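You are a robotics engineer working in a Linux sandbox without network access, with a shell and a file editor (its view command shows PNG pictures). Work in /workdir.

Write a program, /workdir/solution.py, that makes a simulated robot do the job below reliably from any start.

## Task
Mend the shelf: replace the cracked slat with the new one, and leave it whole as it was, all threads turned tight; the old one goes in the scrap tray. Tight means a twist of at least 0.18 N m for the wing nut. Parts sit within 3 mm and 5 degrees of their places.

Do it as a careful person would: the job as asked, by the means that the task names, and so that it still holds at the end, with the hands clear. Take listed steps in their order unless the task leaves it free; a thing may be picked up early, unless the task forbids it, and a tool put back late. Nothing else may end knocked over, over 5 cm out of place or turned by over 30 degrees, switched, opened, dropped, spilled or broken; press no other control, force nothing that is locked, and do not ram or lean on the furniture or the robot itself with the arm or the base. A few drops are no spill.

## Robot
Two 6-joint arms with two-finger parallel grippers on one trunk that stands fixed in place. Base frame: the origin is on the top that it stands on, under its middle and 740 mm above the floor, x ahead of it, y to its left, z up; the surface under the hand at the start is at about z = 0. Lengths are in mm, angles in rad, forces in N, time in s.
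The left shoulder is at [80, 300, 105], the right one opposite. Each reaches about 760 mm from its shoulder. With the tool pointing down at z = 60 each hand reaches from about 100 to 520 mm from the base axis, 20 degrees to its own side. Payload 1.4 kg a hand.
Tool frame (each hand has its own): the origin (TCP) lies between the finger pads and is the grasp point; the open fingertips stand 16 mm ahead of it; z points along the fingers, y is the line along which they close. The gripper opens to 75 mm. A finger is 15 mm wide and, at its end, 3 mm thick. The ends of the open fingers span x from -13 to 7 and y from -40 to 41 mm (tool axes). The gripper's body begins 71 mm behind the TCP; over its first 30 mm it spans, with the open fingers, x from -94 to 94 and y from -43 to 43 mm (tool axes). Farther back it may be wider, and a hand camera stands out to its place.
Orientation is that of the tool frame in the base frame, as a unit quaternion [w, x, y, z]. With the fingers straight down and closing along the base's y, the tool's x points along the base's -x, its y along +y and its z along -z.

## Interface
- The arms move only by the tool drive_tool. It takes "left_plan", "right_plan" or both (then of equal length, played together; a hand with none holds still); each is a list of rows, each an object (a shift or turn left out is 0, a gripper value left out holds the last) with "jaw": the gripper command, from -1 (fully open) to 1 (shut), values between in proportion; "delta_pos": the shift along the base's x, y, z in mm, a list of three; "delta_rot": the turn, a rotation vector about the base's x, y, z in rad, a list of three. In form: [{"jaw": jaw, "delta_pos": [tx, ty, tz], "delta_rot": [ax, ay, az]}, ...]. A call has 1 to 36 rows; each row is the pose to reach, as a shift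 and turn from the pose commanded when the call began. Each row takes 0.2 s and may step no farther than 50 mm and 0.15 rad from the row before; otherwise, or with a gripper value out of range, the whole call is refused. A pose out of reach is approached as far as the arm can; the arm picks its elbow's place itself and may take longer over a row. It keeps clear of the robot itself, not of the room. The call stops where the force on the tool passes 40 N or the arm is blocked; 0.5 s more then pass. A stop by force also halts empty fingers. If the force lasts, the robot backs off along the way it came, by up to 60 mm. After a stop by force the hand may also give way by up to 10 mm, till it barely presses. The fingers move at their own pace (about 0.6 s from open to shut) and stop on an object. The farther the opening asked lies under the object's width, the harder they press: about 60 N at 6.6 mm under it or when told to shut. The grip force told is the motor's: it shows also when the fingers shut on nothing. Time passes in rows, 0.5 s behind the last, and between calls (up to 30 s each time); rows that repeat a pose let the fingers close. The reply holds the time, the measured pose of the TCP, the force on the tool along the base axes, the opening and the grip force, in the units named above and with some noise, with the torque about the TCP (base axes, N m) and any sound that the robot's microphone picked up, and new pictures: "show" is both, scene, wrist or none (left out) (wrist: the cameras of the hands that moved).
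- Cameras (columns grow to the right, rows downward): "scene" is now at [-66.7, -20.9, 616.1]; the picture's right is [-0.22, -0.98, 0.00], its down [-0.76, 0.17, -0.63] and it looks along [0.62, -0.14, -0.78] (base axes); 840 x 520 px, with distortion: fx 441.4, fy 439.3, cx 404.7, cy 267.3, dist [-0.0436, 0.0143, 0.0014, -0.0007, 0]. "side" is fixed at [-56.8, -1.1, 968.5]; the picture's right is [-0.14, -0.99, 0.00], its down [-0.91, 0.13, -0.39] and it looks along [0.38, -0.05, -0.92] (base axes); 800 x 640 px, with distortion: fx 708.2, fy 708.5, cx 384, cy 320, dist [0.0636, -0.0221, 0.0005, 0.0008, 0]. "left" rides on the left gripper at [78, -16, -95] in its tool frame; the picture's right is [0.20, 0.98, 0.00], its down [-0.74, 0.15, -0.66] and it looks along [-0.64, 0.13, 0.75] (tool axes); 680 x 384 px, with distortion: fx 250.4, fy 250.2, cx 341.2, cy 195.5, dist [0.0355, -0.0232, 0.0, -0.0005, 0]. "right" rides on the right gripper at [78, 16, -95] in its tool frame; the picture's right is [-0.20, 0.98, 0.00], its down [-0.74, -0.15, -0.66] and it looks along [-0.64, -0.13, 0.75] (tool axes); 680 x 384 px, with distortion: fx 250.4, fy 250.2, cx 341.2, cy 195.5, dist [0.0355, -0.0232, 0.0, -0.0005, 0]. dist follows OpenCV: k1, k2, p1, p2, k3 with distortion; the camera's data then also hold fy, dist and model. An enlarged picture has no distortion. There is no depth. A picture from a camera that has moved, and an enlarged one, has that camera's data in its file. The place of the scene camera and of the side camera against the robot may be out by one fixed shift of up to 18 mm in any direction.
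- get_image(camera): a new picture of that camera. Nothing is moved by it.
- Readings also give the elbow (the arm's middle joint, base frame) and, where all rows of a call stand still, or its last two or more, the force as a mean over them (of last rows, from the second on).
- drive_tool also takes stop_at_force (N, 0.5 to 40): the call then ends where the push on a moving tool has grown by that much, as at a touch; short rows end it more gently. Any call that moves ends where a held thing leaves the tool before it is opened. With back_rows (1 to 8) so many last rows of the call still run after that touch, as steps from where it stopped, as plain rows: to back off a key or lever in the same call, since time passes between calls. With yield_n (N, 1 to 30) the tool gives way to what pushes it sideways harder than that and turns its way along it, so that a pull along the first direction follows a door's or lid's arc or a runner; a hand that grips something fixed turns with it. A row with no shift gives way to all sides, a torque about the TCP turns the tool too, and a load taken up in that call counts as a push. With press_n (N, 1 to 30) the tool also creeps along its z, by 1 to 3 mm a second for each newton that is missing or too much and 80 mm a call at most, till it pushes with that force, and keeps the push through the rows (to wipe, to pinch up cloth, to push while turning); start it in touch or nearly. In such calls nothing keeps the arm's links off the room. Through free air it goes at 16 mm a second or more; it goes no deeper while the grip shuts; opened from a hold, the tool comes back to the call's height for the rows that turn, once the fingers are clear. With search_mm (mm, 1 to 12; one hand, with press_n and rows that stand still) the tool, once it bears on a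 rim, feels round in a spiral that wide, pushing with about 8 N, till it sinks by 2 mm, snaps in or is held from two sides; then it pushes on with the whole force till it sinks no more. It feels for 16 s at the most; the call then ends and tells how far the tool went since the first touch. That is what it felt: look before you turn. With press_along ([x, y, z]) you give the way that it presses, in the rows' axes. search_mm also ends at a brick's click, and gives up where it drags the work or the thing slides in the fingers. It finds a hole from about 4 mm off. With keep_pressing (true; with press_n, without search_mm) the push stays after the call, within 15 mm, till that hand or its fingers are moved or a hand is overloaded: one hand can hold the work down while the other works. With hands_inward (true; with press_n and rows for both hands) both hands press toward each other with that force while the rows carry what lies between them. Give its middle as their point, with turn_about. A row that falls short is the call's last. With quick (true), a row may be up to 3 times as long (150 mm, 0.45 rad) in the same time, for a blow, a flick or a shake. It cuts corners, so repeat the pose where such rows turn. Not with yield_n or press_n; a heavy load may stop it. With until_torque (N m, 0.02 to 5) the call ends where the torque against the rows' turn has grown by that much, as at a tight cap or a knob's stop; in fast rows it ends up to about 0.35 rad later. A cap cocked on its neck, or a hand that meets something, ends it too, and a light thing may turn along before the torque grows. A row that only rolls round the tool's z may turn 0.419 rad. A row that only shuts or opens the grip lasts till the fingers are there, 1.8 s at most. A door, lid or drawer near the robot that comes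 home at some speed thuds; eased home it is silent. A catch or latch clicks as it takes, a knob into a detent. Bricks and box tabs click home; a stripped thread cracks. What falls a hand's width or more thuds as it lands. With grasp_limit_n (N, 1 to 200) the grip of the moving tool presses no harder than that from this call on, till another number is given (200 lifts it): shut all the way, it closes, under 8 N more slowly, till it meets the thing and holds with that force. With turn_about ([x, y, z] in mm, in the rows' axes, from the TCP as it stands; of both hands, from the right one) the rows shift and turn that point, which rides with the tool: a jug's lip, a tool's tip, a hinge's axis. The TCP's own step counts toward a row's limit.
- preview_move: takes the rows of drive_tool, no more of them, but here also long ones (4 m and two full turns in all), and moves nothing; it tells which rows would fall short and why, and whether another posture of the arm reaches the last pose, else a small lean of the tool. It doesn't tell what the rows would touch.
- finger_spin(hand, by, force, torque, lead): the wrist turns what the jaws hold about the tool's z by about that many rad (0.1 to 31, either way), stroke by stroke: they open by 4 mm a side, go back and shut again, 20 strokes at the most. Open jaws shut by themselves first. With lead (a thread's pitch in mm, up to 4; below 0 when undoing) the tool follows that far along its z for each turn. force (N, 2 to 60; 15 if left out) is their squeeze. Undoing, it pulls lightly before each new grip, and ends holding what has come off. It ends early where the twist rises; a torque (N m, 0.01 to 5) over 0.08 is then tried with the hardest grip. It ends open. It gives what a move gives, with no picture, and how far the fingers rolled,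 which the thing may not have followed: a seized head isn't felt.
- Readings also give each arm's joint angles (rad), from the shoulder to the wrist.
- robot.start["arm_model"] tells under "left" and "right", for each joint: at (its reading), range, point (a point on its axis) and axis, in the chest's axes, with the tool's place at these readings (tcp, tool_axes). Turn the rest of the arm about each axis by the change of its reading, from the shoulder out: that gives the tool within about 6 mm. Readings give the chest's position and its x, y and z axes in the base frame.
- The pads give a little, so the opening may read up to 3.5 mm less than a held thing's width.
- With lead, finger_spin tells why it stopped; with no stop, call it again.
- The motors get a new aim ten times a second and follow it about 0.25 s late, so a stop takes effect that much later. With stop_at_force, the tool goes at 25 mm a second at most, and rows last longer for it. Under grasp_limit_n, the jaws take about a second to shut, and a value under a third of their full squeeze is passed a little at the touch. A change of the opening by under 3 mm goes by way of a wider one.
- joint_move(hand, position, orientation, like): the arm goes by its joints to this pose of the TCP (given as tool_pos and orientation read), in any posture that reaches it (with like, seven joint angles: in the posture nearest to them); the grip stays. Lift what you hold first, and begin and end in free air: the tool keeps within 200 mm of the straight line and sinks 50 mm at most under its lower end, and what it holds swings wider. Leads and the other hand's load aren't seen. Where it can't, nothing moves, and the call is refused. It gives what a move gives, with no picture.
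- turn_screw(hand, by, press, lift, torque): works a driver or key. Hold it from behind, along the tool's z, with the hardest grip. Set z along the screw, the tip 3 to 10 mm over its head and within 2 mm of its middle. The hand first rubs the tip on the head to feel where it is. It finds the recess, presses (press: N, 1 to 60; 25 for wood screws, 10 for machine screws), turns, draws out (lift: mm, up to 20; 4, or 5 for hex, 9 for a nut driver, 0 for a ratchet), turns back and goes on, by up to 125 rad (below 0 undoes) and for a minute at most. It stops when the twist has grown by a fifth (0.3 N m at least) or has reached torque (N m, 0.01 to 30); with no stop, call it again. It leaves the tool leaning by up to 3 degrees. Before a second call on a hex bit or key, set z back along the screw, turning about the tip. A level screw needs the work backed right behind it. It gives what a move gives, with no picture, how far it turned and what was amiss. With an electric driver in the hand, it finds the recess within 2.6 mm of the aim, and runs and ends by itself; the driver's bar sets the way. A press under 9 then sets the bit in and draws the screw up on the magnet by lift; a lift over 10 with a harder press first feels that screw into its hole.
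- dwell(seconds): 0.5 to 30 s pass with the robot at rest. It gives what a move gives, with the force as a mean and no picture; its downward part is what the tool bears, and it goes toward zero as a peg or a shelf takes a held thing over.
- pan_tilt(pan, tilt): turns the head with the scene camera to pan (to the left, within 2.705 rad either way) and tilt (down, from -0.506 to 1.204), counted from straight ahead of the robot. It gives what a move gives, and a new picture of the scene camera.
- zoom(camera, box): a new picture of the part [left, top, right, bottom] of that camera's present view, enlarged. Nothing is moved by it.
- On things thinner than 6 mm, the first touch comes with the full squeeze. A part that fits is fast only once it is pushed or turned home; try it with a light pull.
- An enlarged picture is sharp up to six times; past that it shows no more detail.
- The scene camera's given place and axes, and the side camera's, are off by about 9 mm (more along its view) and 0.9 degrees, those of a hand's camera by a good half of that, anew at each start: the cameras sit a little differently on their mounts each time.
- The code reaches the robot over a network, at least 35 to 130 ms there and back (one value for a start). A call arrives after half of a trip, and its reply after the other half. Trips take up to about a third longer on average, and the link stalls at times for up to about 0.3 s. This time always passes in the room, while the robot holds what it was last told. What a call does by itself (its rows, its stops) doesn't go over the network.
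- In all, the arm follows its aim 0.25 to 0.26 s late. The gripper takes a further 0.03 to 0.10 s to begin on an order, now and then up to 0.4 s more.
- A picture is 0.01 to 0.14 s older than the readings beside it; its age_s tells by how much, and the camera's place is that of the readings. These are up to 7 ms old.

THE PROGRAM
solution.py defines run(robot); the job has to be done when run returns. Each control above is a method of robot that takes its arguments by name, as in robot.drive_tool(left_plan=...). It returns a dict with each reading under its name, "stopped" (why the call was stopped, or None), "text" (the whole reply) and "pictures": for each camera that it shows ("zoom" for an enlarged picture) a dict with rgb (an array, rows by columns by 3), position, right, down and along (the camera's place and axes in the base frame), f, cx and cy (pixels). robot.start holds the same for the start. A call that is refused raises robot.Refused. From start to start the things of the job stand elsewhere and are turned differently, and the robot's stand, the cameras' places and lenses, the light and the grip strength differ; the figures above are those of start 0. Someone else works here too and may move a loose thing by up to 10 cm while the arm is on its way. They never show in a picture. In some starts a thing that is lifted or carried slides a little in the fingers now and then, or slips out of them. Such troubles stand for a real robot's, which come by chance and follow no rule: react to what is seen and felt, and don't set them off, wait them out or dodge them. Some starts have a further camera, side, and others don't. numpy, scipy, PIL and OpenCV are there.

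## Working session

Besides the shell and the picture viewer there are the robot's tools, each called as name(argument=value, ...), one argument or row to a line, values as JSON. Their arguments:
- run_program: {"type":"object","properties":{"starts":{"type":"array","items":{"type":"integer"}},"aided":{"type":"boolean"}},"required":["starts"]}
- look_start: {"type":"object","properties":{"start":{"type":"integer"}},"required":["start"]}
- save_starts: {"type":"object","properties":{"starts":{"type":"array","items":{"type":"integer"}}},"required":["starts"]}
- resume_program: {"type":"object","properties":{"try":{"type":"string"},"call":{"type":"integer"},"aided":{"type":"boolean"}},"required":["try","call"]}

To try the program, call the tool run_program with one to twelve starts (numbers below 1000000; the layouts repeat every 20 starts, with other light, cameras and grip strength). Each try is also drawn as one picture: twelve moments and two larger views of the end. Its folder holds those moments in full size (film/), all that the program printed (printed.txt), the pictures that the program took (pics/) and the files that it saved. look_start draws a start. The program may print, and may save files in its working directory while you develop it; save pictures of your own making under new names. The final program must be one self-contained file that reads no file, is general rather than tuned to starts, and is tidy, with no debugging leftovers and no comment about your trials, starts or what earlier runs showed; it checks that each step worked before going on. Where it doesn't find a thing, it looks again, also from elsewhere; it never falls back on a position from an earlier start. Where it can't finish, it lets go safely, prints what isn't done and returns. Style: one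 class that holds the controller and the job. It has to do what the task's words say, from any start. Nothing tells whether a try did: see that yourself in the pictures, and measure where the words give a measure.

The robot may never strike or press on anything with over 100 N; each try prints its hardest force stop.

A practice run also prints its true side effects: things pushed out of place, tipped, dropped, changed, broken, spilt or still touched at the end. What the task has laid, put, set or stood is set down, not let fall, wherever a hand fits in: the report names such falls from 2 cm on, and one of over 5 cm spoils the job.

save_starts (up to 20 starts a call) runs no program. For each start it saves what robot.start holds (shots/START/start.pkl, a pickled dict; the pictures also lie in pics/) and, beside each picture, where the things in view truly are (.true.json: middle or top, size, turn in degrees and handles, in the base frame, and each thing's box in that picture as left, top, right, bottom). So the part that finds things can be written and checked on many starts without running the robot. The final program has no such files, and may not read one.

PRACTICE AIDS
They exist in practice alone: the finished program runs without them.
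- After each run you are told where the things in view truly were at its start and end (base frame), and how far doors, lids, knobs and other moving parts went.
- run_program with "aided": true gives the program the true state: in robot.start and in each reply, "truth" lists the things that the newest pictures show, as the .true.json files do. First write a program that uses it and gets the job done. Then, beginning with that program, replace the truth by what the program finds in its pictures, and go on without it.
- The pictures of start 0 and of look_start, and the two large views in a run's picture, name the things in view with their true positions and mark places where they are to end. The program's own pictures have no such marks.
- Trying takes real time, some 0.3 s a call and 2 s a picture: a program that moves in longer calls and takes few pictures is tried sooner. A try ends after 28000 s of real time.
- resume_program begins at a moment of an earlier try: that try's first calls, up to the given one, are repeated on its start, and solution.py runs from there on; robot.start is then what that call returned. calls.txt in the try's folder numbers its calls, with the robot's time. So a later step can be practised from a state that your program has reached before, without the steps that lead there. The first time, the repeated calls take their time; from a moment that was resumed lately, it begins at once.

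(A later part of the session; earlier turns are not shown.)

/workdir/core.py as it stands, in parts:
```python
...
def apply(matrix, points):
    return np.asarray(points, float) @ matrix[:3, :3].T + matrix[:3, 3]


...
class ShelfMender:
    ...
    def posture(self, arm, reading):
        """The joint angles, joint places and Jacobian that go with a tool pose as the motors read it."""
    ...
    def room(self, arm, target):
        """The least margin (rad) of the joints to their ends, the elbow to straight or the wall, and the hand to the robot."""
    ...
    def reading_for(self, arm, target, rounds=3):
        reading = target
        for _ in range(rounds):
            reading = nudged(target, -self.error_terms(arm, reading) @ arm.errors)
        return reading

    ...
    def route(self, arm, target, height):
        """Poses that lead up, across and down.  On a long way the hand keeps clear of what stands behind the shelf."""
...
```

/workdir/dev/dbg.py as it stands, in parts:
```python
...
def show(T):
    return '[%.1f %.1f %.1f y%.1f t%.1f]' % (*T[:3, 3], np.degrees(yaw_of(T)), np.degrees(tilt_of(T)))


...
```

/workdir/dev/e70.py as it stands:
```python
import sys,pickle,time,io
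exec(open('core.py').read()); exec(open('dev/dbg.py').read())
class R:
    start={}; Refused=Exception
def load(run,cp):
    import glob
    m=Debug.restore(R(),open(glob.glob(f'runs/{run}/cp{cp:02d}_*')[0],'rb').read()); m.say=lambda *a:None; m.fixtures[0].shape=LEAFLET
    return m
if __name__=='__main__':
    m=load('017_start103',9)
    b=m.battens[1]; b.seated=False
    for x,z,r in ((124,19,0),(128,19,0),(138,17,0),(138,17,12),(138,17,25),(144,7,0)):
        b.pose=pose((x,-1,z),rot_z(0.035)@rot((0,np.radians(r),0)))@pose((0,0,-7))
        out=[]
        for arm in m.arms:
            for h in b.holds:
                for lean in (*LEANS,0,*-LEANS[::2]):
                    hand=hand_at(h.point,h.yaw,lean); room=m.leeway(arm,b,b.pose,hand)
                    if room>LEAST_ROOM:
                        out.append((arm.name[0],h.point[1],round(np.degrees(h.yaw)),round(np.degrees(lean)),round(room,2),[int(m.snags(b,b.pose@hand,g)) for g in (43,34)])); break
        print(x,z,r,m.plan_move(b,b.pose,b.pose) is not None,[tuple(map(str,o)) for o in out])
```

```bash
cd /workdir && cp dev/final_v019.py solution.py; for d in runs/021_start*; do echo "== $d"; grep -h "DROP\|LANDED\|RECOVERED\|LOST" $d/log.txt | grep -v DROP | sed 's/batten//; s/!! //' | cut -c1-160; done
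```

```text
== runs/021_start0
170 470s LANDED  [67.7 -0.7 46.2 y1.3 t89.9] true [75.  0. 32.] y0 t90
214 601s RECOVERED  [-169.1 0.2 0.2 y0.3 t0.1] true [-168.    0.    0.] y0 t180
246 706s LANDED  [149.2 -0.2 6.8 y-1.9 t16.1] true [149.   0.   0.] y-2 t151
328 1005s LOST   [141.3 1.9 25.6 y2.7 t85.6] true 
== runs/021_start1
201 498s LANDED  [67.9 -1.7 46.1 y0.0 t90.1] true [77. -2. 32.] y0 t90
230 577s RECOVERED  [-169.8 -45.6 0.2 y0.4 t0.0] true [-169.  -46.    0.] y0 t180
254 649s LANDED  [139.4 3.5 15.0 y0.4 t89.1] true [147.   3.   0.] y1 t90
313 809s RECOVERED  [62.8 270.5 0.2 y88.9 t0.1] true [ 63. 270.   0.] y89 t0
333 866s LANDED  [141.7 -0.4 14.7 y-0.1 t89.6] true [149.   0.   0.] y0 t90
381 983s RECOVERED  [29.8 269.1 0.3 y90.2 t0.1] true [ 30. 269.   0.] y90 t180
402 1044s LANDED  [143.9 0.3 14.9 y0.2 t89.8] true [151.   1.   0.] y0 t90
430 1125s RECOVERED  [-170.2 -47.6 0.3 y0.1 t0.0] true [-169.  -48.    0.] y0 t0
457 1203s LANDED  [144.4 -0.6 14.5 y1.5 t89.7] true [152.   1.   0.] y0 t90
517 1376s RECOVERED  [-167.9 -74.2 0.2 y-1.0 t0.0] true [-167.  -74.    0.] y-1 t180
541 1446s LANDED  [143.4 2.5 14.7 y-1.4 t89.1] true [151.   3.   0.] y-1 t90
564 1508s RECOVERED  [-171.1 -47.6 0.2 y0.1 t0.0] true [-170.  -47.    0.] y0 t0
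== runs/021_start11
250 598s LANDED  [69.5 -3.9 46.5 y1.0 t90.1] true [77. -2. 32.] y0 t90
298 730s RECOVERED  [-169.8 1.7 0.1 y-1.2 t0.0] true [-169.    1.    0.] y-1 t180
320 799s LANDED  [136.5 -1.8 10.3 y2.8 t29.3] true [139.  -2.   0.] y3 t29
398 1029s RECOVERED  [-169.8 0.6 0.3 y0.0 t0.0] true [-169.    1.    0.] y0 t0
425 1115s LANDED  [152.3 -2.2 11.1 y-1.6 t4.2] true [159.   0.   0.] y1 t0
502 1417s LOST  the batten cannot be laid aside [153.8 5.0 10.3 y1.9 t2.9] true [159.   0.   0.] y1 t0
== runs/021_start12
161 465s LANDED  [-68.8 0.1 46.8 y-0.4 t90.4] true [-75.   1.  32.] y0 t90
200 580s RECOVERED  [58.8 -319.8 0.3 y-89.4 t0.1] true [  60. -319.    0.] y-89 t0
227 659s LANDED  [-182.2 -1.8 0.1 y-1.6 t0.0] true [-181.   -2.    0.] y-2 t0
249 712s RECOVERED  [-239.7 0.5 -0.2 y-0.1 t0.5] true [-240.   -1.    0.] y0 t0
269 759s LANDED  [-185.0 1.2 0.1 y3.2 t0.0] true [-184.    1.    0.] y3 t0
290 813s RECOVERED  [-239.5 0.4 1.3 y-0.2 t0.4] true [-239.    0.    0.] y0 t0
311 862s LANDED  [-184.6 0.0 0.2 y-2.6 t0.0] true [-184.    0.    0.] y-3 t0
331 908s RECOVERED  [-240.2 0.9 0.0 y-0.7 t0.5] true [-240.   -1.    0.] y-1 t0
351 954s LANDED  [-174.9 2.9 0.2 y-0.5 t0.0] true [-174.    3.    0.] y0 t0
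370 999s RECOVERED  [-241.0 -0.9 1.3 y-0.3 t0.3] true [-240.    0.    0.] y0 t0
392 1049s LANDED  [-191.6 4.6 0.2 y2.7 t0.0] true [-191.    4.    0.] y3 t0
412 1095s RECOVERED  [-239.6 1.0 1.4 y-0.1 t0.3] true [-239.    1.    0.] y0 t0
== runs/021_start13
224 571s LANDED  [68.7 -1.4 46.3 y1.0 t89.9] true [77. -1. 32.] y0 t90
255 655s RECOVERED  [-165.7 3.8 0.2 y0.2 t0.0] true [-165.    3.    0.] y0 t180
279 728s LANDED  [136.7 0.2 14.3 y1.3 t89.4] true [144.   1.   0.] y0 t90
321 860s RECOVERED  [-168.5 2.5 0.1 y-0.5 t0.0] true [-167.    2.    0.] y0 t0
346 932s LANDED  [137.2 0.7 11.3 y-2.1 t4.6] true [143.   1.   2.] y0 t173
393 1059s RECOVERED  [-186.9 107.7 0.2 y0.7 t0.0] true 
422 1151s LANDED  [141.0 2.5 15.1 y0.3 t89.4] true [148.   3.   0.] y0 t90
469 1300s RECOVERED  [-38.6 219.3 0.3 y89.0 t0.0] true [-38. 219.   0.] y89 t0
492 1368s LANDED  [143.6 0.5 15.0 y-1.9 t89.5] true [151.   0.   0.] y-2 t90
521 1451s RECOVERED  [-165.4 2.8 0.1 y0.2 t0.0] true [-164.    2.    0.] y0 t180
545 1522s LANDED  [147.0 3.3 14.4 y-1.1 t89.4] true [154.   3.   0.] y-1 t90
609 1712s RECOVERED  [-167.9 -21.3 0.1 y2.4 t0.0] true [-167.  -22.    0.] y2 t0
== runs/021_start14
247 567s LANDED  [66.3 -1.9 46.1 y0.7 t90.1] true [74. -1. 32.] y0 t90
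282 664s RECOVERED  [-165.0 1.6 0.2 y0.6 t0.0] true [-165.    2.    0.] y0 t180
308 741s LANDED  [129.4 0.8 12.8 y-1.5 t90.3] true [138.   3.   2.] y-1 t30
394 994s RECOVERED  [-196.7 153.1 0.5 y-0.9 t0.0] true [-196.  153.    0.] y-1 t0
422 1083s LANDED  [131.3 0.7 10.7 y-2.3 t9.6] true [142.   1.   0.] y-1 t143
483 1291s LOST  the batten lies where it cannot be gripped [148.1 7.5 15.3 y-1.7 t89.4] true [154.   8.   0.] y-2 t90
== runs/021_start2
173 493s LANDED  [69.3 -1.6 46.2 y1.1 t90.1] true [77. -2. 32.] y0 t90
209 593s RECOVERED  [62.4 -318.7 0.1 y-89.4 t0.0] true [  61. -320.    0.] y-90 t180
234 670s LANDED  [130.4 6.0 26.5 y-0.5 t91.5] true [149.  -1.   0.] y-5 t130
298 912s RECOVERED  [-187.2 25.7 1.7 y-0.1 t0.4] true 
324 985s LANDED  [149.7 1.7 15.2 y-3.4 t89.7] true [157.   0.   0.] y-3 t90
344 1047s LOST  the batten lies where it cannot be gripped [150.8 -5.2 10.3 y-0.3 t38.8] true [162.  -1.   0.] y0 t90
== runs/021_start3
156 450s LANDED  [-80.9 -0.6 46.8 y0.0 t89.8] true [-74.  -1.  32.] y0 t90
183 524s RECOVERED  [-86.7 -417.1 0.3 y-119.3 t0.1] true [ -87. -417.    0.] y241 t0
215 624s LANDED  [-201.8 -0.7 0.4 y0.2 t0.0] true [-201.   -1.    0.] y0 t0
234 667s RECOVERED  [-242.7 50.0 1.4 y0.0 t0.2] true [-241.   50.    0.] y0 t0
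255 718s LANDED  [-192.6 3.7 0.4 y3.2 t0.0] true [-193.    3.    0.] y3 t0
265 755s RECOVERED  [-282.7 39.3 0.6 y0.1 t0.1] true [-283.   39.    0.] y0 t0
285 808s LANDED  [-177.8 4.3 0.4 y-2.9 t0.0] true [-178.    4.    0.] y-3 t0
319 892s RECOVERED  [-265.3 50.1 2.1 y0.1 t0.2] true [-265.   50.    0.] y0 t0
340 942s LANDED  [-188.5 3.3 0.4 y-3.3 t0.0] true [-188.    3.    0.] y-3 t0
359 985s RECOVERED  [-242.1 51.0 1.7 y0.1 t0.2] true [-240.   51.    0.] y0 t0
380 1034s LANDED  [-169.2 -0.3 0.4 y-3.2 t0.0] true [-169.    0.    0.] y-3 t0
399 1077s RECOVERED  [-241.4 51.0 1.7 y0.0 t0.2] true [-240.   51.    0.] y0 t0
== runs/021_start5
162 482s LANDED  [69.7 -2.5 46.5 y1.6 t90.0] true [77. -1. 32.] y0 t90
194 574s RECOVERED  [-167.9 27.9 0.2 y0.4 t0.0] true [-168.   27.    0.] y0 t180
220 657s LANDED  [139.7 4.6 24.0 y1.2 t92.4] true [152.   3.   0.] y3 t128
284 862s RECOVERED  [-164.2 -23.0 3.3 y-179.8 t1.0] true [-164.  -23.    0.] y180 t180
303 911s LANDED  [145.7 3.5 10.2 y2.7 t2.6] true [153.   5.   0.] y5 t0
336 1004s RECOVERED  [-187.8 26.4 2.8 y-180.0 t0.9] true [-187.   26.    0.] y180 t0
355 1053s LANDED  [144.6 7.7 11.6 y7.5 t3.8] true [152.   6.   0.] y5 t180
437 1333s LOST  the batten lies where it cannot be gripped [155.4 8.2 1.5 y1.8 t1.0] true [154.   8.   0.] y2 t180
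== runs/021_start6
194 501s LANDED  [-83.5 -0.0 47.8 y0.3 t89.5] true [-76.   1.  32.] y0 t90
238 638s RECOVERED  [56.4 -402.2 0.4 y-25.7 t0.1] true [  57. -398.    0.] y-26 t0
265 723s LANDED  [-154.8 -3.0 16.0 y1.8 t89.2] true [-147.   -3.    0.] y2 t90
294 809s RECOVERED  [56.7 -401.1 0.4 y-29.6 t0.1] true [  57. -397.    0.] y-30 t0
323 893s LANDED  [-161.7 -4.6 0.3 y-6.6 t0.0] true [-161.   -4.    0.] y-7 t0
346 957s RECOVERED  [10.3 277.2 0.8 y89.7 t0.4] true [ 10. 275.   0.] y90 t0
367 1011s LANDED  [-181.4 1.6 0.5 y-3.8 t0.1] true [-181.    1.    0.] y-4 t0
386 1060s RECOVERED  [11.9 274.7 0.8 y89.8 t0.4] true [ 12. 273.   0.] y90 t0
406 1109s LANDED  [-191.6 9.2 0.1 y0.6 t0.1] true [-191.   11.    0.] y1 t0
462 1293s RECOVERED  [11.1 -425.5 2.6 y-59.8 t0.5] true [  12. -422.    0.] y-60 t0
491 1380s LANDED  [-186.1 0.9 0.3 y4.1 t0.1] true [-186.    1.    0.] y4 t0
498 1410s LOST  the batten lies where it cannot be gripped [-213.3 71.5 0.5 y4.6 t0.1] true [-213.   72.    0.] y5 t0
== runs/021_start7
163 468s LANDED  [-82.9 0.4 46.6 y0.6 t89.1] true [-76.   0.  32.] y1 t90
234 642s RECOVERED  [-162.2 -394.0 -0.1 y-90.6 t0.0] true [-163. -394.    0.] y269 t0
263 734s LANDED  [-186.3 3.3 0.1 y0.5 t0.0] true [-186.    2.    0.] y1 t0
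282 778s RECOVERED  [-238.9 -0.9 1.3 y-0.2 t0.2] true [-238.   -2.    0.] y0 t0
302 823s LANDED  [-183.2 1.4 0.1 y2.1 t0.0] true [-183.    0.    0.] y2 t0
321 867s RECOVERED  [-240.0 -0.6 1.5 y-0.2 t0.2] true [-238.   -2.    0.] y0 t0
341 912s LANDED  [-175.5 2.2 0.1 y0.0 t0.0] true [-175.    1.    0.] y0 t0
360 956s RECOVERED  [-239.6 -0.7 1.4 y-0.2 t0.2] true [-238.   -2.    0.] y0 t0
380 1000s LANDED  [-189.2 2.1 0.1 y6.2 t0.0] true [-188.    1.    0.] y6 t0
399 1044s RECOVERED  [-238.8 1.7 3.4 y0.0 t1.2] true [-237.    2.    0.] y0 t0
419 1088s LANDED  [-185.9 1.7 0.2 y-0.8 t0.0] true [-185.    1.    0.] y-1 t0
438 1132s RECOVERED  [-240.1 1.3 1.8 y-0.1 t0.3] true [-238.    1.    0.] y0 t0
== runs/021_start8
171 501s LANDED  [-84.0 -0.2 46.9 y0.3 t89.4] true [-77.   0.  32.] y0 t90
215 622s RECOVERED  [-288.4 430.7 0.7 y125.8 t0.1] true [-290.  429.    0.] y126 t0
245 726s LANDED  [-232.8 2.9 0.3 y5.2 t0.0] true [-233.    3.    0.] y5 t180
264 775s RECOVERED  [-238.4 -0.3 1.4 y0.2 t0.6] true [-239.    0.    0.] y0 t180
285 825s LANDED  [-191.3 -2.4 0.2 y5.8 t0.0] true [-191.   -3.    0.] y6 t180
304 870s RECOVERED  [-241.4 1.6 0.8 y-0.1 t0.7] true [-240.    1.    0.] y0 t180
325 920s LANDED  [-155.1 -1.3 0.2 y2.6 t0.0] true [-155.   -1.    0.] y3 t0
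345 967s RECOVERED  [-238.2 -0.6 1.2 y0.1 t0.4] true [-238.    0.    0.] y0 t0
366 1017s LANDED  [-163.4 1.6 15.4 y2.2 t89.4] true [-156.    2.    0.] y2 t90
430 1171s RECOVERED  [-244.8 74.4 0.5 y0.5 t0.0] true [-244.   74.    0.] y1 t0
450 1222s LANDED  [-187.9 1.8 0.3 y3.4 t0.0] true [-188.    1.    0.] y3 t0
470 1269s RECOVERED  [-238.9 -1.2 1.7 y-0.1 t0.5] true [-239.   -1.    0.] y0 t0
```

```bash
cd /workdir && grep -h "SETBACK" runs/021_start*/log.txt | sed 's/^[0-9]* [0-9]*s *//' | sort | uniq -c | sort -rn | head -70; cat dev/L
```

```text
     16 !! SETBACK in grasp the fingers missed the batten (gap 0.0)
      9 !! SETBACK in grasp the fingers missed the batten (gap 0.1)
      4 !! SETBACK in place the batten does not go down (gap 13.2)
      3 !! SETBACK in pick the batten is not where it was (gap 43.1)
      3 !! SETBACK in pick the batten is not where it was (gap 42.8)
      3 !! SETBACK in pick the batten is not where it was (gap 28.5)
      3 !! SETBACK in grasp the fingers missed the batten (gap 0.2)
      2 !! SETBACK in place the batten does not lie as it was laid (gap 28.7)
      2 !! SETBACK in place the batten does not lie as it was laid (gap 28.6)
      2 !! SETBACK in place the batten does not lie as it was laid (gap 28.2)
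      2 !! SETBACK in place the batten does not go down (gap 27.2)
      2 !! SETBACK in place the batten does not go down (gap 13.6)
      2 !! SETBACK in pick the batten needs another grip (gap 34.4)
      2 !! SETBACK in pick the batten is not where it was (gap 29.0)
      2 !! SETBACK in hoist the batten slipped out of the fingers (gap 0.0)
      2 !! SETBACK in grasp the fingers missed the batten (gap 0.3)
      1 !! SETBACK in set_aside the batten cannot be laid aside (gap 74.7)
      1 !! SETBACK in plan_rescue the batten lies where it cannot be gripped (gap 75.0)
      1 !! SETBACK in plan_rescue the batten lies where it cannot be gripped (gap 74.9)
      1 !! SETBACK in plan_rescue the batten lies where it cannot be gripped (gap 74.7)
      1 !! SETBACK in plan_rescue the batten lies where it cannot be gripped (gap 74.2)
      1 !! SETBACK in place the batten does not lie as it was laid (gap 28.1)
      1 !! SETBACK in place the batten does not lie as it was laid (gap 27.9)
      1 !! SETBACK in place the batten does not go down (gap 25.1)
      1 !! SETBACK in pick the batten sticks (gap 15.0)
      1 !! SETBACK in pick the batten sticks (gap 13.6)
      1 !! SETBACK in pick the batten needs another grip (gap 43.2)
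      1 !! SETBACK in pick the batten needs another grip (gap 43.0)
      1 !! SETBACK in pick the batten needs another grip (gap 35.9)
      1 !! SETBACK in pick the batten needs another grip (gap 35.6)
      1 !! SETBACK in pick the batten needs another grip (gap 34.5)
      1 !! SETBACK in pick the batten needs another grip (gap 33.3)
      1 !! SETBACK in pick the batten needs another grip (gap 28.7)
      1 !! SETBACK in pick the batten is not where it was (gap 42.9)
      1 !! SETBACK in pick the batten is not where it was (gap 35.8)
      1 !! SETBACK in pick the batten is not where it was (gap 34.4)
      1 !! SETBACK in pick the batten is not where it was (gap 34.3)
      1 !! SETBACK in pick the batten is not where it was (gap 33.9)
      1 !! SETBACK in pick the batten is not where it was (gap 29.8)
      1 !! SETBACK in pick the batten is not where it was (gap 29.5)
      1 !! SETBACK in pick the batten is not where it was (gap 29.4)
      1 !! SETBACK in pick the batten is not where it was (gap 29.3)
      1 !! SETBACK in pick the batten is not where it was (gap 29.1)
      1 !! SETBACK in pick the batten is not where it was (gap 28.8)
      1 !! SETBACK in pick the batten is not where it was (gap 28.7)
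      1 !! SETBACK in pick the batten is not where it was (gap 28.6)
      1 !! SETBACK in pick the batten is not where it was (gap 28.4)
      1 !! SETBACK in pick the batten is not where it was (gap 28.3)
      1 !! SETBACK in hoist the batten slipped out of the fingers (gap 0.2)
      1 !! SETBACK in grasp the fingers missed the wing nut (gap 20.9)
      1 !! SETBACK in carry the batten slipped out of the fingers (gap 0.0)
#!/bin/bash
# L run from to : log lines by call number
awk -v a=$2 -v b=$3 '$1>=a && $1<=b' /workdir/runs/$1/log.txt | grep -v 'look v.*True' | cut -c1-175; echo
```

```bash
cd /workdir && python3 - <<'EOF'
import pickle,glob
last=None
for f in sorted(glob.glob('runs/021_start13/v*.pkl')):
    d=pickle.load(open(f,'rb'))
    for t in d['truth'] or []:
        if t['name']=='scrap tray':
            c=(tuple(t['centre']),t['yaw'])
            if c!=last: print(f,c, 'prev', lf if last else '')
            last=c; lf=f
EOF
```

```text
runs/021_start13/v001.pkl ((383.0, 333.0, 18.0), -90.0) prev 
runs/021_start13/v135.pkl ((491.0, 345.0, 18.0), -85.0) prev runs/021_start13/v134.pkl
```

```bash
cd /workdir && grep -n -B14 -A6 "look v135" runs/021_start13/log.txt | cut -c1-170; dev/L 021_start0 170 200; dev/L 021_start7 163 200
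```

```text
486-436 1204s     look v132 l x1.0 True 0.62/416 [-0.7  0.1  0.4 -0.1 -0.   0. ]
487-436 1204s     fit v132 batten True 0.50/87 0.49/90 [141.4 3.2 15.4 y-0.1 t89.1] true [148.   3.   0.] y0 t90
488-439 1213s    < reach None [ 0.6 -0.1  3.7 -0.2 -0.2 -0.2]
489-440 1215s    < grasp None [141.4 3.2 15.4 y-0.1 t89.1] true [149.   2.   0.] y0 t90 gap 13.3 F [-1.5  0.2  1.5] Tz 0.06
490-441 1218s     < ease None [  1.8   1.2 -11.7   0.3   0.4  -0. ][144.1 4.4 17.4 y0.1 t90.0] true [151.   4.   0.] y0 t91 gap 13.3 F [-2.1  0.7 -1.6] Tz -0.02
491-442 1221s     < ease None [ 3.  -0.8  0.1 -0.5 -0.7 -0.1][145.5 2.2 16.2 y-0.8 t88.9] true [153.   2.   0.] y0 t90 gap 13.3 F [-3.   0.3  1.1] Tz 0.00
492-442 1221s    < lifts False [145.5 2.2 16.2 y-0.8 t88.9] true [153.   2.   0.] y0 t90 gap 13.3 F [-3.   0.3  1.1] Tz 0.00
493-443 1226s     < ease None [  0.7   2.7 -10.1   0.8   0.3  -0.2][145.7 5.3 32.9 y-0.2 t89.2] true [153.   5.  14.] y0 t90 gap 13.3 F [ 1.5 -0.2 -1. ] Tz 0.01
494-444 1226s      look v133 l x1.0 True 0.69/497 [ 0.5 -0.1 -0.  -0.  -0.1 -0. ]
495-444 1226s    < lifts True [146.2 5.2 32.9 y-0.2 t89.2] true [153.   5.  14.] y0 t90 gap 13.3 F [ 1.5 -0.2 -1. ] Tz 0.01
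496-444 1226s   > place left
497-446 1229s      look v134 l x1.0 True 0.63/622 [ 0.3 -0.5 -0.   0.1  0.1 -0. ]
498-446 1229s      fit v134 batten True 0.77/85 0.75/85 0.74/86 [149.2 4.4 89.2 y-0.5 t87.1] true [156.   4.  73.] y0 t88
499-446 1229s    < hoist None [149.2 4.4 89.2 y-0.5 t87.1] true [156.   4.  73.] y0 t88 gap 13.3 F [-2.   0.5 -2.9] Tz -0.01
500:449 1245s      look v135 l x1.0 True 0.88/251 [-0.7 -0.3 -0.4 -0.   0.1 -0.1]
501-449 1245s      fit v135 batten True 0.92/72 [-40.7 215.7 92.0 y89.2 t51.1] true [-40. 219.  79.] y89 t52
502-449 1245s    < carry None [-40.7 215.7 92.0 y89.2 t51.1] true [-40. 219.  79.] y89 t52 gap 13.3 F [ 0.   0.5 -1.6] Tz -0.02
503-450 1249s    < reach None [-0.4  0.2  0.8 -0.2 -0.1 -0.2]
504-451 1252s    < ease None [-0.2 -0.5  1.6 -0.2 -0.2  0.1][-40.2 219.0 14.8 y90.0 t51.8] true [-39. 224.   2.] y90 t53 gap 13.3 F [ 0.9 -0.2  0.2] Tz 0.00
505-452 1254s    < ease None [ 0.4  0.3  5.4  0.7 -0.1 -0.4][-39.5 219.4 11.6 y89.5 t50.9] true [-38. 224.   0.] y89 t52 gap 13.3 F [ 0.5 -1.3  2.5] Tz 0.09
506-456 1260s     look v136 l x1.0 True 0.92/223 [ 0.4  1.1 -0.1 -0.  -0.   0. ]
170 470s    on_table 0.19 [1.0 83.8 0.0 y-48.0 t0.0]
170 470s    choose v53 batten True 0.79/116 0.79/120 0.78/113 guess [93.0 -0.2 32.0 y-0.2 t0.0] [67.7 -0.7 46.2 y1.3 t89.9] true [75.  0. 32.] y0 t90
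170 470s !! LANDED batten [67.7 -0.7 46.2 y1.3 t89.9] true [75.  0. 32.] y0 t90
170 470s == checkpoint 5
170 470s  > set_aside batten
170 470s   > plan_rescue batten
170 470s   > pick batten
172 485s     fit v54 batten True 0.57/78 0.64/81 [68.5 -0.8 46.2 y0.8 t89.9] true [75.  0. 32.] y0 t90
173 488s    < reach None [-0.3  0.6  0.4 -0.1 -0.   0.1]
174 492s    < ease None [-0.1 -0.6 12.7  0.4 -0.9 -0.1] gap 29.2 F [1.3 1.3 7. ] Tz -0.02
175 492s     fit v55 batten True 0.65/87 0.64/87 [69.1 -0.8 46.4 y0.6 t89.8] true [75.  0. 32.] y0 t90
178 502s    < reach None [-0.6 -0.4 12.4  0.4 -0.7 -0.3]
179 503s    !! SETBACK in grasp the fingers missed the batten (gap 0.2)
179 503s   > empty_hand
181 509s   > search batten
183 516s     on_table 0.28 [81.1 51.2 0.0 y-11.4 t0.0]
183 516s     choose v56 batten True 0.94/35 0.80/112 0.79/108 guess [69.1 -0.8 47.3 y0.6 t89.8] [68.8 -0.7 46.3 y1.3 t90.0] true [76.  0. 32.] y0 t90
183 516s   > plan_rescue batten
183 516s   > pick batten
185 531s     fit v57 batten True 0.75/96 0.74/98 [69.1 -1.0 46.4 y0.9 t89.9] true [76.  0. 32.] y0 t90
186 534s    < reach None [ 0.8  0.2 -1.   0.   0.2 -0.2]
187 538s    < ease None [-0.6 -1.4 -0.6  0.   0.2 -0.2] gap 29.0 F [5.7 3.5 1.2] Tz -0.04
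188 538s     fit v58 batten True 0.48/88 0.50/90 [69.1 -1.0 46.4 y0.7 t90.0] true [76.  0. 32.] y0 t90
189 541s    < reach None [-0.1 -1.  -0.2  0.1 -0.  -0. ]
190 543s    < grasp None [69.1 -1.0 46.4 y0.7 t90.0] true [76.  0. 32.] y0 t90 gap 13.2 F [ 0.4  0.6 -0.3] Tz -0.01
191 546s     < ease None [-1.6  0.3 -4.  -0.1  0.4 -0.2][67.3 -0.7 56.4 y0.3 t90.5] true [75.  0. 41.] y0 t90 gap 13.2 F [-0.7 -0.6 -1.6] Tz -0.04
192 546s    < lifts True [67.5 -0.7 56.6 y0.5 t90.5] true [75.  0. 41.] y0 t90 gap 13.2 F [-0.7 -0.6 -1.6] Tz -0.04
192 546s   > place right
194 548s      fit v60 batten True 0.60/65 0.58/68 0.57/65 [68.6 -0.1 102.2 y0.5 t90.0] true [76.  1. 87.] y0 t90
194 548s    < hoist None [68.6 -0.1 102.2 y0.5 t90.0] true [76.  1. 87.] y0 t90 gap 13.2 F [-3.  -2.1 -2.2] Tz 0.02
196 555s      fit v61 batten True 0.59/45 0.58/45 0.50/45 [-172.0 -0.2 95.6 y0.4 t51.7] true [-164.    0.   83.] y0 t128
196 555s    < carry None [-172.0 -0.2 95.6 y0.4 t51.7] true [-164.    0.   83.] y0 t128 gap 13.2 F [ 0.3 -1.3 -0.4] Tz 0.05
197 559s    < reach None [-0.5 -0.5  1.3  0.3  0.1 -0.1]
198 562s    < ease None [-1.3  0.1  0.1  0.2  0.   0.1][-171.9 0.1 13.6 y0.2 t51.6] true [-163.    0.    1.] y0 t128 gap 13.2 F [ 0.5  0.  -0.6] Tz 0.01
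199 564s    < ease None [ 0.6  0.9  5.1  0.1 -0.9  0.4][-169.9 1.0 11.7 y0.5 t50.7] true [-161.    1.    0.] y0 t129 gap 13.2 F [0.4 0.7 2.9] Tz 0.02

163 468s    on_table 0.58 [-46.4 40.5 0.0 y-0.0 t0.0]
163 468s    choose v49 batten False 0.22/14 0.56/13 0.54/13 guess [-46.4 40.5 0.0 y-0.0 t0.0] [-84.5 0.3 85.2 y-0.0 t0.5] true [-76.   0.  32.] y1 t90
163 468s    choose v49 batten True 0.91/93 0.81/115 0.80/106 guess [-94.4 0.5 32.0 y-0.1 t0.0] [-82.9 0.4 46.6 y0.6 t89.1] true [-76.   0.  32.] y1 t90
163 468s !! LANDED batten [-82.9 0.4 46.6 y0.6 t89.1] true [-76.   0.  32.] y1 t90
163 468s == checkpoint 5
163 468s  > set_aside batten
163 468s   > plan_rescue batten
163 468s   > pick batten
165 483s     fit v50 batten True 0.69/53 0.75/54 [-82.7 0.4 46.7 y0.8 t89.1] true [-76.   0.  32.] y1 t90
166 487s    < reach None [-0.2  1.2  1.2  0.2 -0.3  0. ]
167 490s    < ease None [ 1.4  0.8  2.   0.1 -0.3  0.2] gap 28.7 F [-3.6 -2.  -0.7] Tz -0.02
168 490s     fit v51 batten True 0.46/30 0.40/22 [-82.8 0.4 46.7 y0.6 t89.1] true [-76.   0.  32.] y1 t90
169 494s    < reach None [ 1.1 -0.6  0.2  0.  -0.  -0.1]
170 495s    < grasp None [-82.8 0.4 46.7 y0.6 t89.1] true [-75.   0.  32.] y1 t90 gap 13.6 F [-0.7  0.   0.2] Tz -0.01
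171 498s     < ease None [-3.  -3.4 -5.5 -1.   0.9 -0.1][-85.4 -3.2 54.7 y-0.5 t91.0] true [-79.  -3.  37.] y1 t91 gap 13.6 F [-1.  -0.1 -2.3] Tz -0.01
172 498s    < lifts True [-85.5 -3.3 54.5 y-0.5 t91.1] true [-79.  -3.  37.] y1 t91 gap 13.6 F [-1.  -0.1 -2.3] Tz -0.01
172 498s   > place right
174 501s      fit v53 batten True 0.55/40 0.54/40 0.21/21 [-84.4 -2.9 96.7 y-0.4 t91.0] true [-78.  -3.  79.] y1 t91
174 501s    < hoist None [-84.4 -2.9 96.7 y-0.4 t91.0] true [-78.  -3.  79.] y1 t91 gap 13.6 F [ 0.8  0.3 -2.9] Tz -0.02
176 507s      fit v54 batten True 0.91/90 [-245.1 26.5 94.8 y1.1 t51.0] true [-239.   26.   81.] y1 t51
176 507s    < carry None [-245.1 26.5 94.8 y1.1 t51.0] true [-239.   26.   81.] y1 t51 gap 13.6 F [ 0.6  0.3 -1.7] Tz 0.03
177 507s    !! drive_tool None ["right hand out of reach, approached as far as the arm can: row 5 (row 5: the arm would meet the robot's body; short by 3.0 mm and 0.0 rad)"]
177 509s    < reach fell short [ 1.5 -0.1 19.6  0.2 -0.3  0.2]
178 509s    !! drive_tool None ["right hand out of reach, approached as far as the arm can: row 2 (row 2: the arm would meet the robot's body; short by 9.0 mm and 0.035 rad)"]
178 510s    < ease fell short [ 0.3  1.9  7.7  0.2 -0.4  0.4][-245.4 26.9 39.6 y0.5 t51.2] true [-239.   26.   27.] y1 t51 gap 13.6 F [ 0.3 -0.6  0. ] Tz 0.03
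179 510s    !! drive_tool None ["right hand out of reach, approached as far as the arm can: row 1 (row 1: the arm would meet the robot's body; short by 6.0 mm and 0.017 rad)"]
179 511s    < ease fell short [ 0.3  1.9 14.6  0.1 -0.4  0.5][-245.5 26.9 39.5 y0.6 t51.2] true [-239.   26.   27.] y1 t51 gap 13.6 F [ 1.9 -0.6  0.5] Tz 0.03
179 511s   !! SETBACK in place the batten does not go down (gap 13.6)
179 511s   > empty_hand
180 514s     < ease None [-1.5  0.8 -2.7 -0.2 -0.4  0.3][-247.1 27.7 48.6 y0.8 t50.8] true [-241.   27.   36.] y1 t51 gap 13.6 F [ 0.   0.9 -0.8] Tz 0.02
181 514s    < lifts True [-246.3 26.9 48.2 y0.8 t50.8] true [-241.   27.   36.] y1 t51 gap 13.6 F [ 0.   0.9 -0.8] Tz 0.02
181 514s    > place right
183 516s       fit v56 batten True 0.86/88 [-248.1 28.2 87.5 y0.9 t50.8] true [-242.   28.   74.] y1 t51
183 516s     < hoist None [-248.1 28.2 87.5 y0.9 t50.8] true [-242.   28.   74.] y1 t51 gap 13.6 F [ 0.3  0.9 -2. ] Tz 0.07
185 520s       fit v57 batten True 0.90/89 [-246.2 25.9 90.6 y0.0 t51.2] true [-242.   26.   77.] y0 t51
185 520s     < carry None [-246.2 25.9 90.6 y0.0 t51.2] true [-242.   26.   77.] y0 t51 gap 13.6 F [-0.8  0.2 -2.1] Tz -0.02
186 520s     !! drive_tool None ["right hand out of reach, approached as far as the arm can: row 5 (row 5: the arm would meet the robot's body; short by 3.0 mm and 0.0 rad)"]
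186 521s     < reach fell short [ 0.2  0.9 19.5  0.4 -0.2  0. ]
187 521s     !! drive_tool None ["right hand out of reach, approached as far as the arm can: row 2 (row 2: the arm would meet the robot's body; short by 9.0 mm and 0.035 rad)"
187 522s     < ease fell short [-1.3  3.1  7.8  0.3 -0.5  0.6][-247.2 28.2 39.8 y0.8 t51.0] true [-241.   28.   28.] y0 t51 gap 13.6 F [ 0.9 -0.8  0.1] Tz 0.04
188 522s     !! drive_tool None ["right hand out of reach, approached as far as the arm can: row 1 (row 1: the arm would meet the robot's body; short by 5.0 mm and 0.017 rad)"
188 523s     < ease fell short [-1.4  3.1 14.4  0.3 -0.5  0.6][-247.3 28.2 39.4 y0.8 t51.0] true [-241.   28.   27.] y0 t51 gap 13.6 F [ 0.7 -0.7  0.4] Tz 0.03
188 523s    !! SETBACK in place the batten does not go down (gap 13.6)
189 528s     < ease None [-0.6 -0.7 -3.6 -0.1 -0.1  0.3][-248.1 27.4 47.7 y1.0 t50.9] true [-242.   27.   35.] y1 t51 gap 13.6 F [ 0.1  0.2 -1.5] Tz -0.02
190 528s    < lifts True [-247.9 27.1 47.4 y1.0 t50.9] true [-242.   27.   35.] y1 t51 gap 13.6 F [ 0.1  0.2 -1.5] Tz -0.02
190 528s    > place right
192 530s       fit v59 batten True 0.85/88 [-248.2 27.4 87.8 y0.9 t51.0] true [-243.   27.   75.] y1 t51
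192 530s     < hoist None [-248.2 27.4 87.8 y0.9 t51.0] true [-243.   27.   75.] y1 t51 gap 13.6 F [ 1.4  0.6 -3.2] Tz 0.03
195 540s       look v60 r x1.0 False 0.00/0 0.00/0 [ 0.   0.   0.1 -0.   0.  -0. ]
195 540s       fit v60 batten True 0.98/100 0.96/100 0.95/100 [-156.6 -367.5 95.7 y-144.6 t51.6] true [-160. -370.   70.] y213 t52
195 540s     < carry None [-156.6 -367.5 95.7 y-144.6 t51.6] true [-160. -370.   70.] y213 t52 gap 13.6 F [-0.8  1.1 -0.5] Tz 0.00
196 545s     < reach None [-0.6 -0.6  0.4  0.   0.1 -0. ]
197 547s     < ease None [ 0.5 -0.2  0.5 -0.  -0.4 -0.1][-159.7 -372.5 13.0 y-150.0 t51.9] true [-163. -375.    0.] y210 t53 gap 13.6 F [ 0.5  0.6 -1. ] Tz -0.03
198 550s     < ease None [ 0.2 -1.7  7.  -0.4  0.4  0.3][-160.0 -374.0 12.5 y-149.6 t51.0] true [-163. -376.    0.] y210 t52 gap 13.6 F [1.4 0.6 5. ] Tz -0.04
```

```bash
cd /workdir && grep -E "^ *(446|447|448|449)\b" runs/021_start13/calls.txt | cut -c1-400; ls runs/021_start13/cp*; dev/L 021_start13 422 436; cat > dev/e82.py <<'EOF'
from e70 import *
import glob
m=load('021_start13',8)
d0=pickle.load(open('runs/021_start13/v134.pkl','rb')); d1=pickle.load(open('runs/021_start13/v135.pkl','rb'))
arm=m.arms[1]; b=m.battens[1]; T0,T1=d0['hands'][1][0],d1['hands'][1][0]
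grip=inv(T0)@d0['parts'][5][1]
m.aimed=lambda a:T0
for T in m.route(arm,T1,T0[2,3]):
    P=T@grip; print(show(P),apply(P,[(0,-152,7),(0,152,7)]).round().tolist(),round(m.room(arm,T),2),m.posture(arm,m.reading_for(arm,T)).places[3:5].round().tolist())
EOF
python3 dev/e82.py
```

```text
446 1229.1 s get_image
447 1238.5 s drive_tool
448 1245.3 s drive_tool
449 1245.4 s get_image
runs/021_start13/cp01_call0.pkl
runs/021_start13/cp02_call26.pkl
runs/021_start13/cp03_call163.pkl
runs/021_start13/cp04_call178.pkl
runs/021_start13/cp05_call224.pkl
runs/021_start13/cp06_call279.pkl
runs/021_start13/cp07_call346.pkl
runs/021_start13/cp08_call422.pkl
runs/021_start13/cp09_call492.pkl
runs/021_start13/cp10_call545.pkl
runs/021_start13/cp270_call220.pkl
runs/021_start13/cp319_call269.pkl
runs/021_start13/cp386_call336.pkl
runs/021_start13/cp460_call410.pkl
runs/021_start13/cp534_call484.pkl
runs/021_start13/cp585_call535.pkl
422 1151s    on_table 0.86 [146.1 3.1 0.0 y-0.3 t0.0]
422 1151s    choose v128 batten True 0.91/112 0.90/111 0.90/111 guess [102.1 3.1 55.9 y-0.3 t35.2] [141.0 2.5 15.1 y0.3 t89.4] true [148.   3.   0.] y0 t90
422 1151s !! LANDED batten [141.0 2.5 15.1 y0.3 t89.4] true [148.   3.   0.] y0 t90
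422 1151s == checkpoint 8
422 1151s  > set_aside batten
422 1151s   > plan_rescue batten
422 1151s   > pick batten
425 1167s     fit v129 batten False 0.29/46 0.29/43 [141.0 2.5 15.1 y0.3 t89.4] true [148.   3.   0.] y0 t90
425 1167s   !! SETBACK in pick the batten is not where it was (gap 29.8)
425 1167s   > empty_hand
427 1172s   > search batten
430 1181s     on_table 0.87 [145.0 2.5 0.0 y0.3 t0.0]
430 1181s     choose v130 batten True 0.94/115 0.93/114 0.93/114 guess [141.0 2.5 14.6 y0.3 t89.4] [141.4 2.9 15.2 y-0.2 t89.1] true [148.   3.   0.] y0 t90
430 1181s   > plan_rescue batten
430 1181s   > pick batten
433 1196s     fit v131 batten True 0.47/85 0.46/83 0.45/85 [141.8 3.2 15.3 y-0.2 t89.1] true [148.   3.   0.] y0 t90
434 1201s    < reach None [-1.2  0.8 -1.7  0.2  0.3 -0.2]
435 1204s    < ease None [-1.5  0.6  9.4  0.1  0.2  0.2] gap 28.7 F [4.4 0.3 2.1] Tz 0.16
436 1204s     fit v132 batten True 0.50/87 0.49/90 [141.4 3.2 15.4 y-0.1 t89.1] true [148.   3.   0.] y0 t90

[149.2 4.4 89.2 y-0.5 t87.1] [[155.0, -148.0, 90.0], [157.0, 156.0, 89.0]] 0.11 [[131.0, 215.0, 311.0], [144.0, 212.0, 238.0]]
[106.6 14.4 89.2 y-0.5 t87.1] [[112.0, -138.0, 90.0], [115.0, 166.0, 89.0]] 0.17 [[88.0, 226.0, 310.0], [101.0, 222.0, 237.0]]
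[63.9 24.4 89.2 y-0.5 t87.1] [[70.0, -128.0, 90.0], [72.0, 176.0, 89.0]] 0.16 [[46.0, 236.0, 310.0], [58.0, 232.0, 237.0]]
[21.3 34.4 89.2 y-0.5 t87.1] [[27.0, -118.0, 90.0], [29.0, 186.0, 89.0]] 0.15 [[3.0, 246.0, 310.0], [16.0, 242.0, 237.0]]
[-21.4 44.4 89.2 y-0.5 t87.1] [[-16.0, -108.0, 90.0], [-13.0, 196.0, 89.0]] 0.14 [[-40.0, 257.0, 310.0], [-27.0, 252.0, 237.0]]
[-44.5 49.4 88.9 y-12.6 t85.5] [[-71.0, -100.0, 89.0], [-4.0, 196.0, 90.0]] 0.4 [[-18.0, 255.0, 311.0], [-11.0, 253.0, 237.0]]
[-66.5 57.9 88.7 y-24.8 t83.8] [[-124.0, -83.0, 89.0], [4.0, 193.0, 90.0]] 0.41 [[3.0, 250.0, 311.0], [4.0, 250.0, 237.0]]
[-86.6 69.8 88.6 y-37.0 t82.2] [[-173.0, -55.0, 89.0], [11.0, 187.0, 90.0]] 0.3 [[23.0, 242.0, 311.0], [18.0, 244.0, 237.0]]
[-104.4 84.6 88.4 y-49.2 t80.6] [[-216.0, -19.0, 88.0], [16.0, 178.0, 91.0]] 0.19 [[40.0, 230.0, 310.0], [31.0, 234.0, 237.0]]
[-118.3 101.0 86.4 y-60.4 t76.3] [[-249.0, 23.0, 83.0], [19.0, 167.0, 93.0]] 0.14 [[47.0, 221.0, 311.0], [36.0, 225.0, 238.0]]
[-127.5 118.0 80.4 y-69.6 t70.5] [[-271.0, 69.0, 67.0], [19.0, 154.0, 98.0]] 0.15 [[43.0, 214.0, 315.0], [33.0, 218.0, 242.0]]
[-133.8 136.4 75.3 y-79.4 t68.4] [[-283.0, 119.0, 53.0], [16.0, 141.0, 103.0]] 0.11 [[43.0, 200.0, 319.0], [32.0, 204.0, 246.0]]
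[-134.5 153.5 66.5 y-87.3 t66.4] [[-281.0, 166.0, 28.0], [9.0, 128.0, 111.0]] 0.13 [[30.0, 190.0, 327.0], [22.0, 194.0, 254.0]]
[-132.7 170.9 60.9 y-96.7 t67.8] [[-270.0, 214.0, 12.0], [-1.0, 117.0, 116.0]] 0.11 [[21.0, 175.0, 334.0], [13.0, 179.0, 260.0]]
[-125.2 185.1 52.8 y-104.4 t70.7] [[-244.0, 254.0, -13.0], [-15.0, 107.0, 123.0]] 0.16 [[-2.0, 166.0, 343.0], [-6.0, 169.0, 269.0]]
[-131.5 190.1 56.3 y-107.3 t71.3] [[-251.0, 263.0, -3.0], [-21.0, 107.0, 120.0]] 0.11 [[1.0, 159.0, 341.0], [-7.0, 163.0, 268.0]]
[-123.1 204.2 53.8 y-118.0 t75.4] [[-221.0, 301.0, -11.0], [-36.0, 99.0, 122.0]] 0.11 [[-17.0, 143.0, 346.0], [-24.0, 147.0, 273.0]]
[-98.2 222.6 55.1 y-141.9 t82.3] [[-144.0, 353.0, -9.0], [-66.0, 89.0, 121.0]] 0.1 [[-50.0, 114.0, 350.0], [-56.0, 119.0, 276.0]]
[-85.0 228.1 57.9 y-155.0 t87.1] [[-99.0, 367.0, -2.0], [-85.0, 89.0, 119.0]] 0.15 [[-79.0, 105.0, 350.0], [-84.0, 110.0, 276.0]]
[-73.7 232.1 64.7 y-171.0 t89.2] [[-58.0, 376.0, 17.0], [-103.0, 91.0, 113.0]] 0.15 [[-102.0, 91.0, 345.0], [-108.0, 98.0, 272.0]]
[-64.2 233.8 73.9 y171.5 t87.6] [[-20.0, 376.0, 43.0], [-121.0, 96.0, 105.0]] 0.11 [[-120.0, 73.0, 336.0], [-128.0, 84.0, 263.0]]
[-54.0 230.5 82.1 y155.1 t87.4] [[17.0, 364.0, 66.0], [-137.0, 104.0, 99.0]] 0.13 [[-147.0, 67.0, 327.0], [-155.0, 80.0, 255.0]]
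[-46.3 224.7 90.4 y138.9 t83.3] [[49.0, 343.0, 90.0], [-153.0, 116.0, 93.0]] 0.11 [[-169.0, 58.0, 315.0], [-178.0, 76.0, 244.0]]
[-40.4 215.5 97.4 y123.8 t78.4] [[76.0, 312.0, 110.0], [-166.0, 130.0, 88.0]] 0.11 [[-192.0, 56.0, 303.0], [-202.0, 77.0, 233.0]]
[-36.7 203.4 102.6 y109.7 t72.8] [[97.0, 274.0, 124.0], [-176.0, 145.0, 85.0]] 0.13 [[-216.0, 59.0, 292.0], [-225.0, 84.0, 223.0]]
[-36.2 189.4 103.5 y97.7 t64.6] [[109.0, 228.0, 127.0], [-185.0, 163.0, 86.0]] 0.12 [[-235.0, 64.0, 283.0], [-244.0, 93.0, 216.0]]
[-39.0 174.0 101.2 y86.6 t57.0] [[112.0, 179.0, 121.0], [-191.0, 180.0, 89.0]] 0.13 [[-252.0, 77.0, 279.0], [-260.0, 107.0, 212.0]]
[-40.7 215.6 92.1 y89.7 t51.0] [[111.0, 220.0, 96.0], [-193.0, 222.0, 97.0]] 0.08 [[-238.0, 105.0, 282.0], [-249.0, 137.0, 217.0]]
[-40.7 215.6 92.1 y89.7 t51.0] [[111.0, 220.0, 96.0], [-193.0, 222.0, 97.0]] 0.08 [[-238.0, 105.0, 282.0], [-249.0, 137.0, 217.0]]
```

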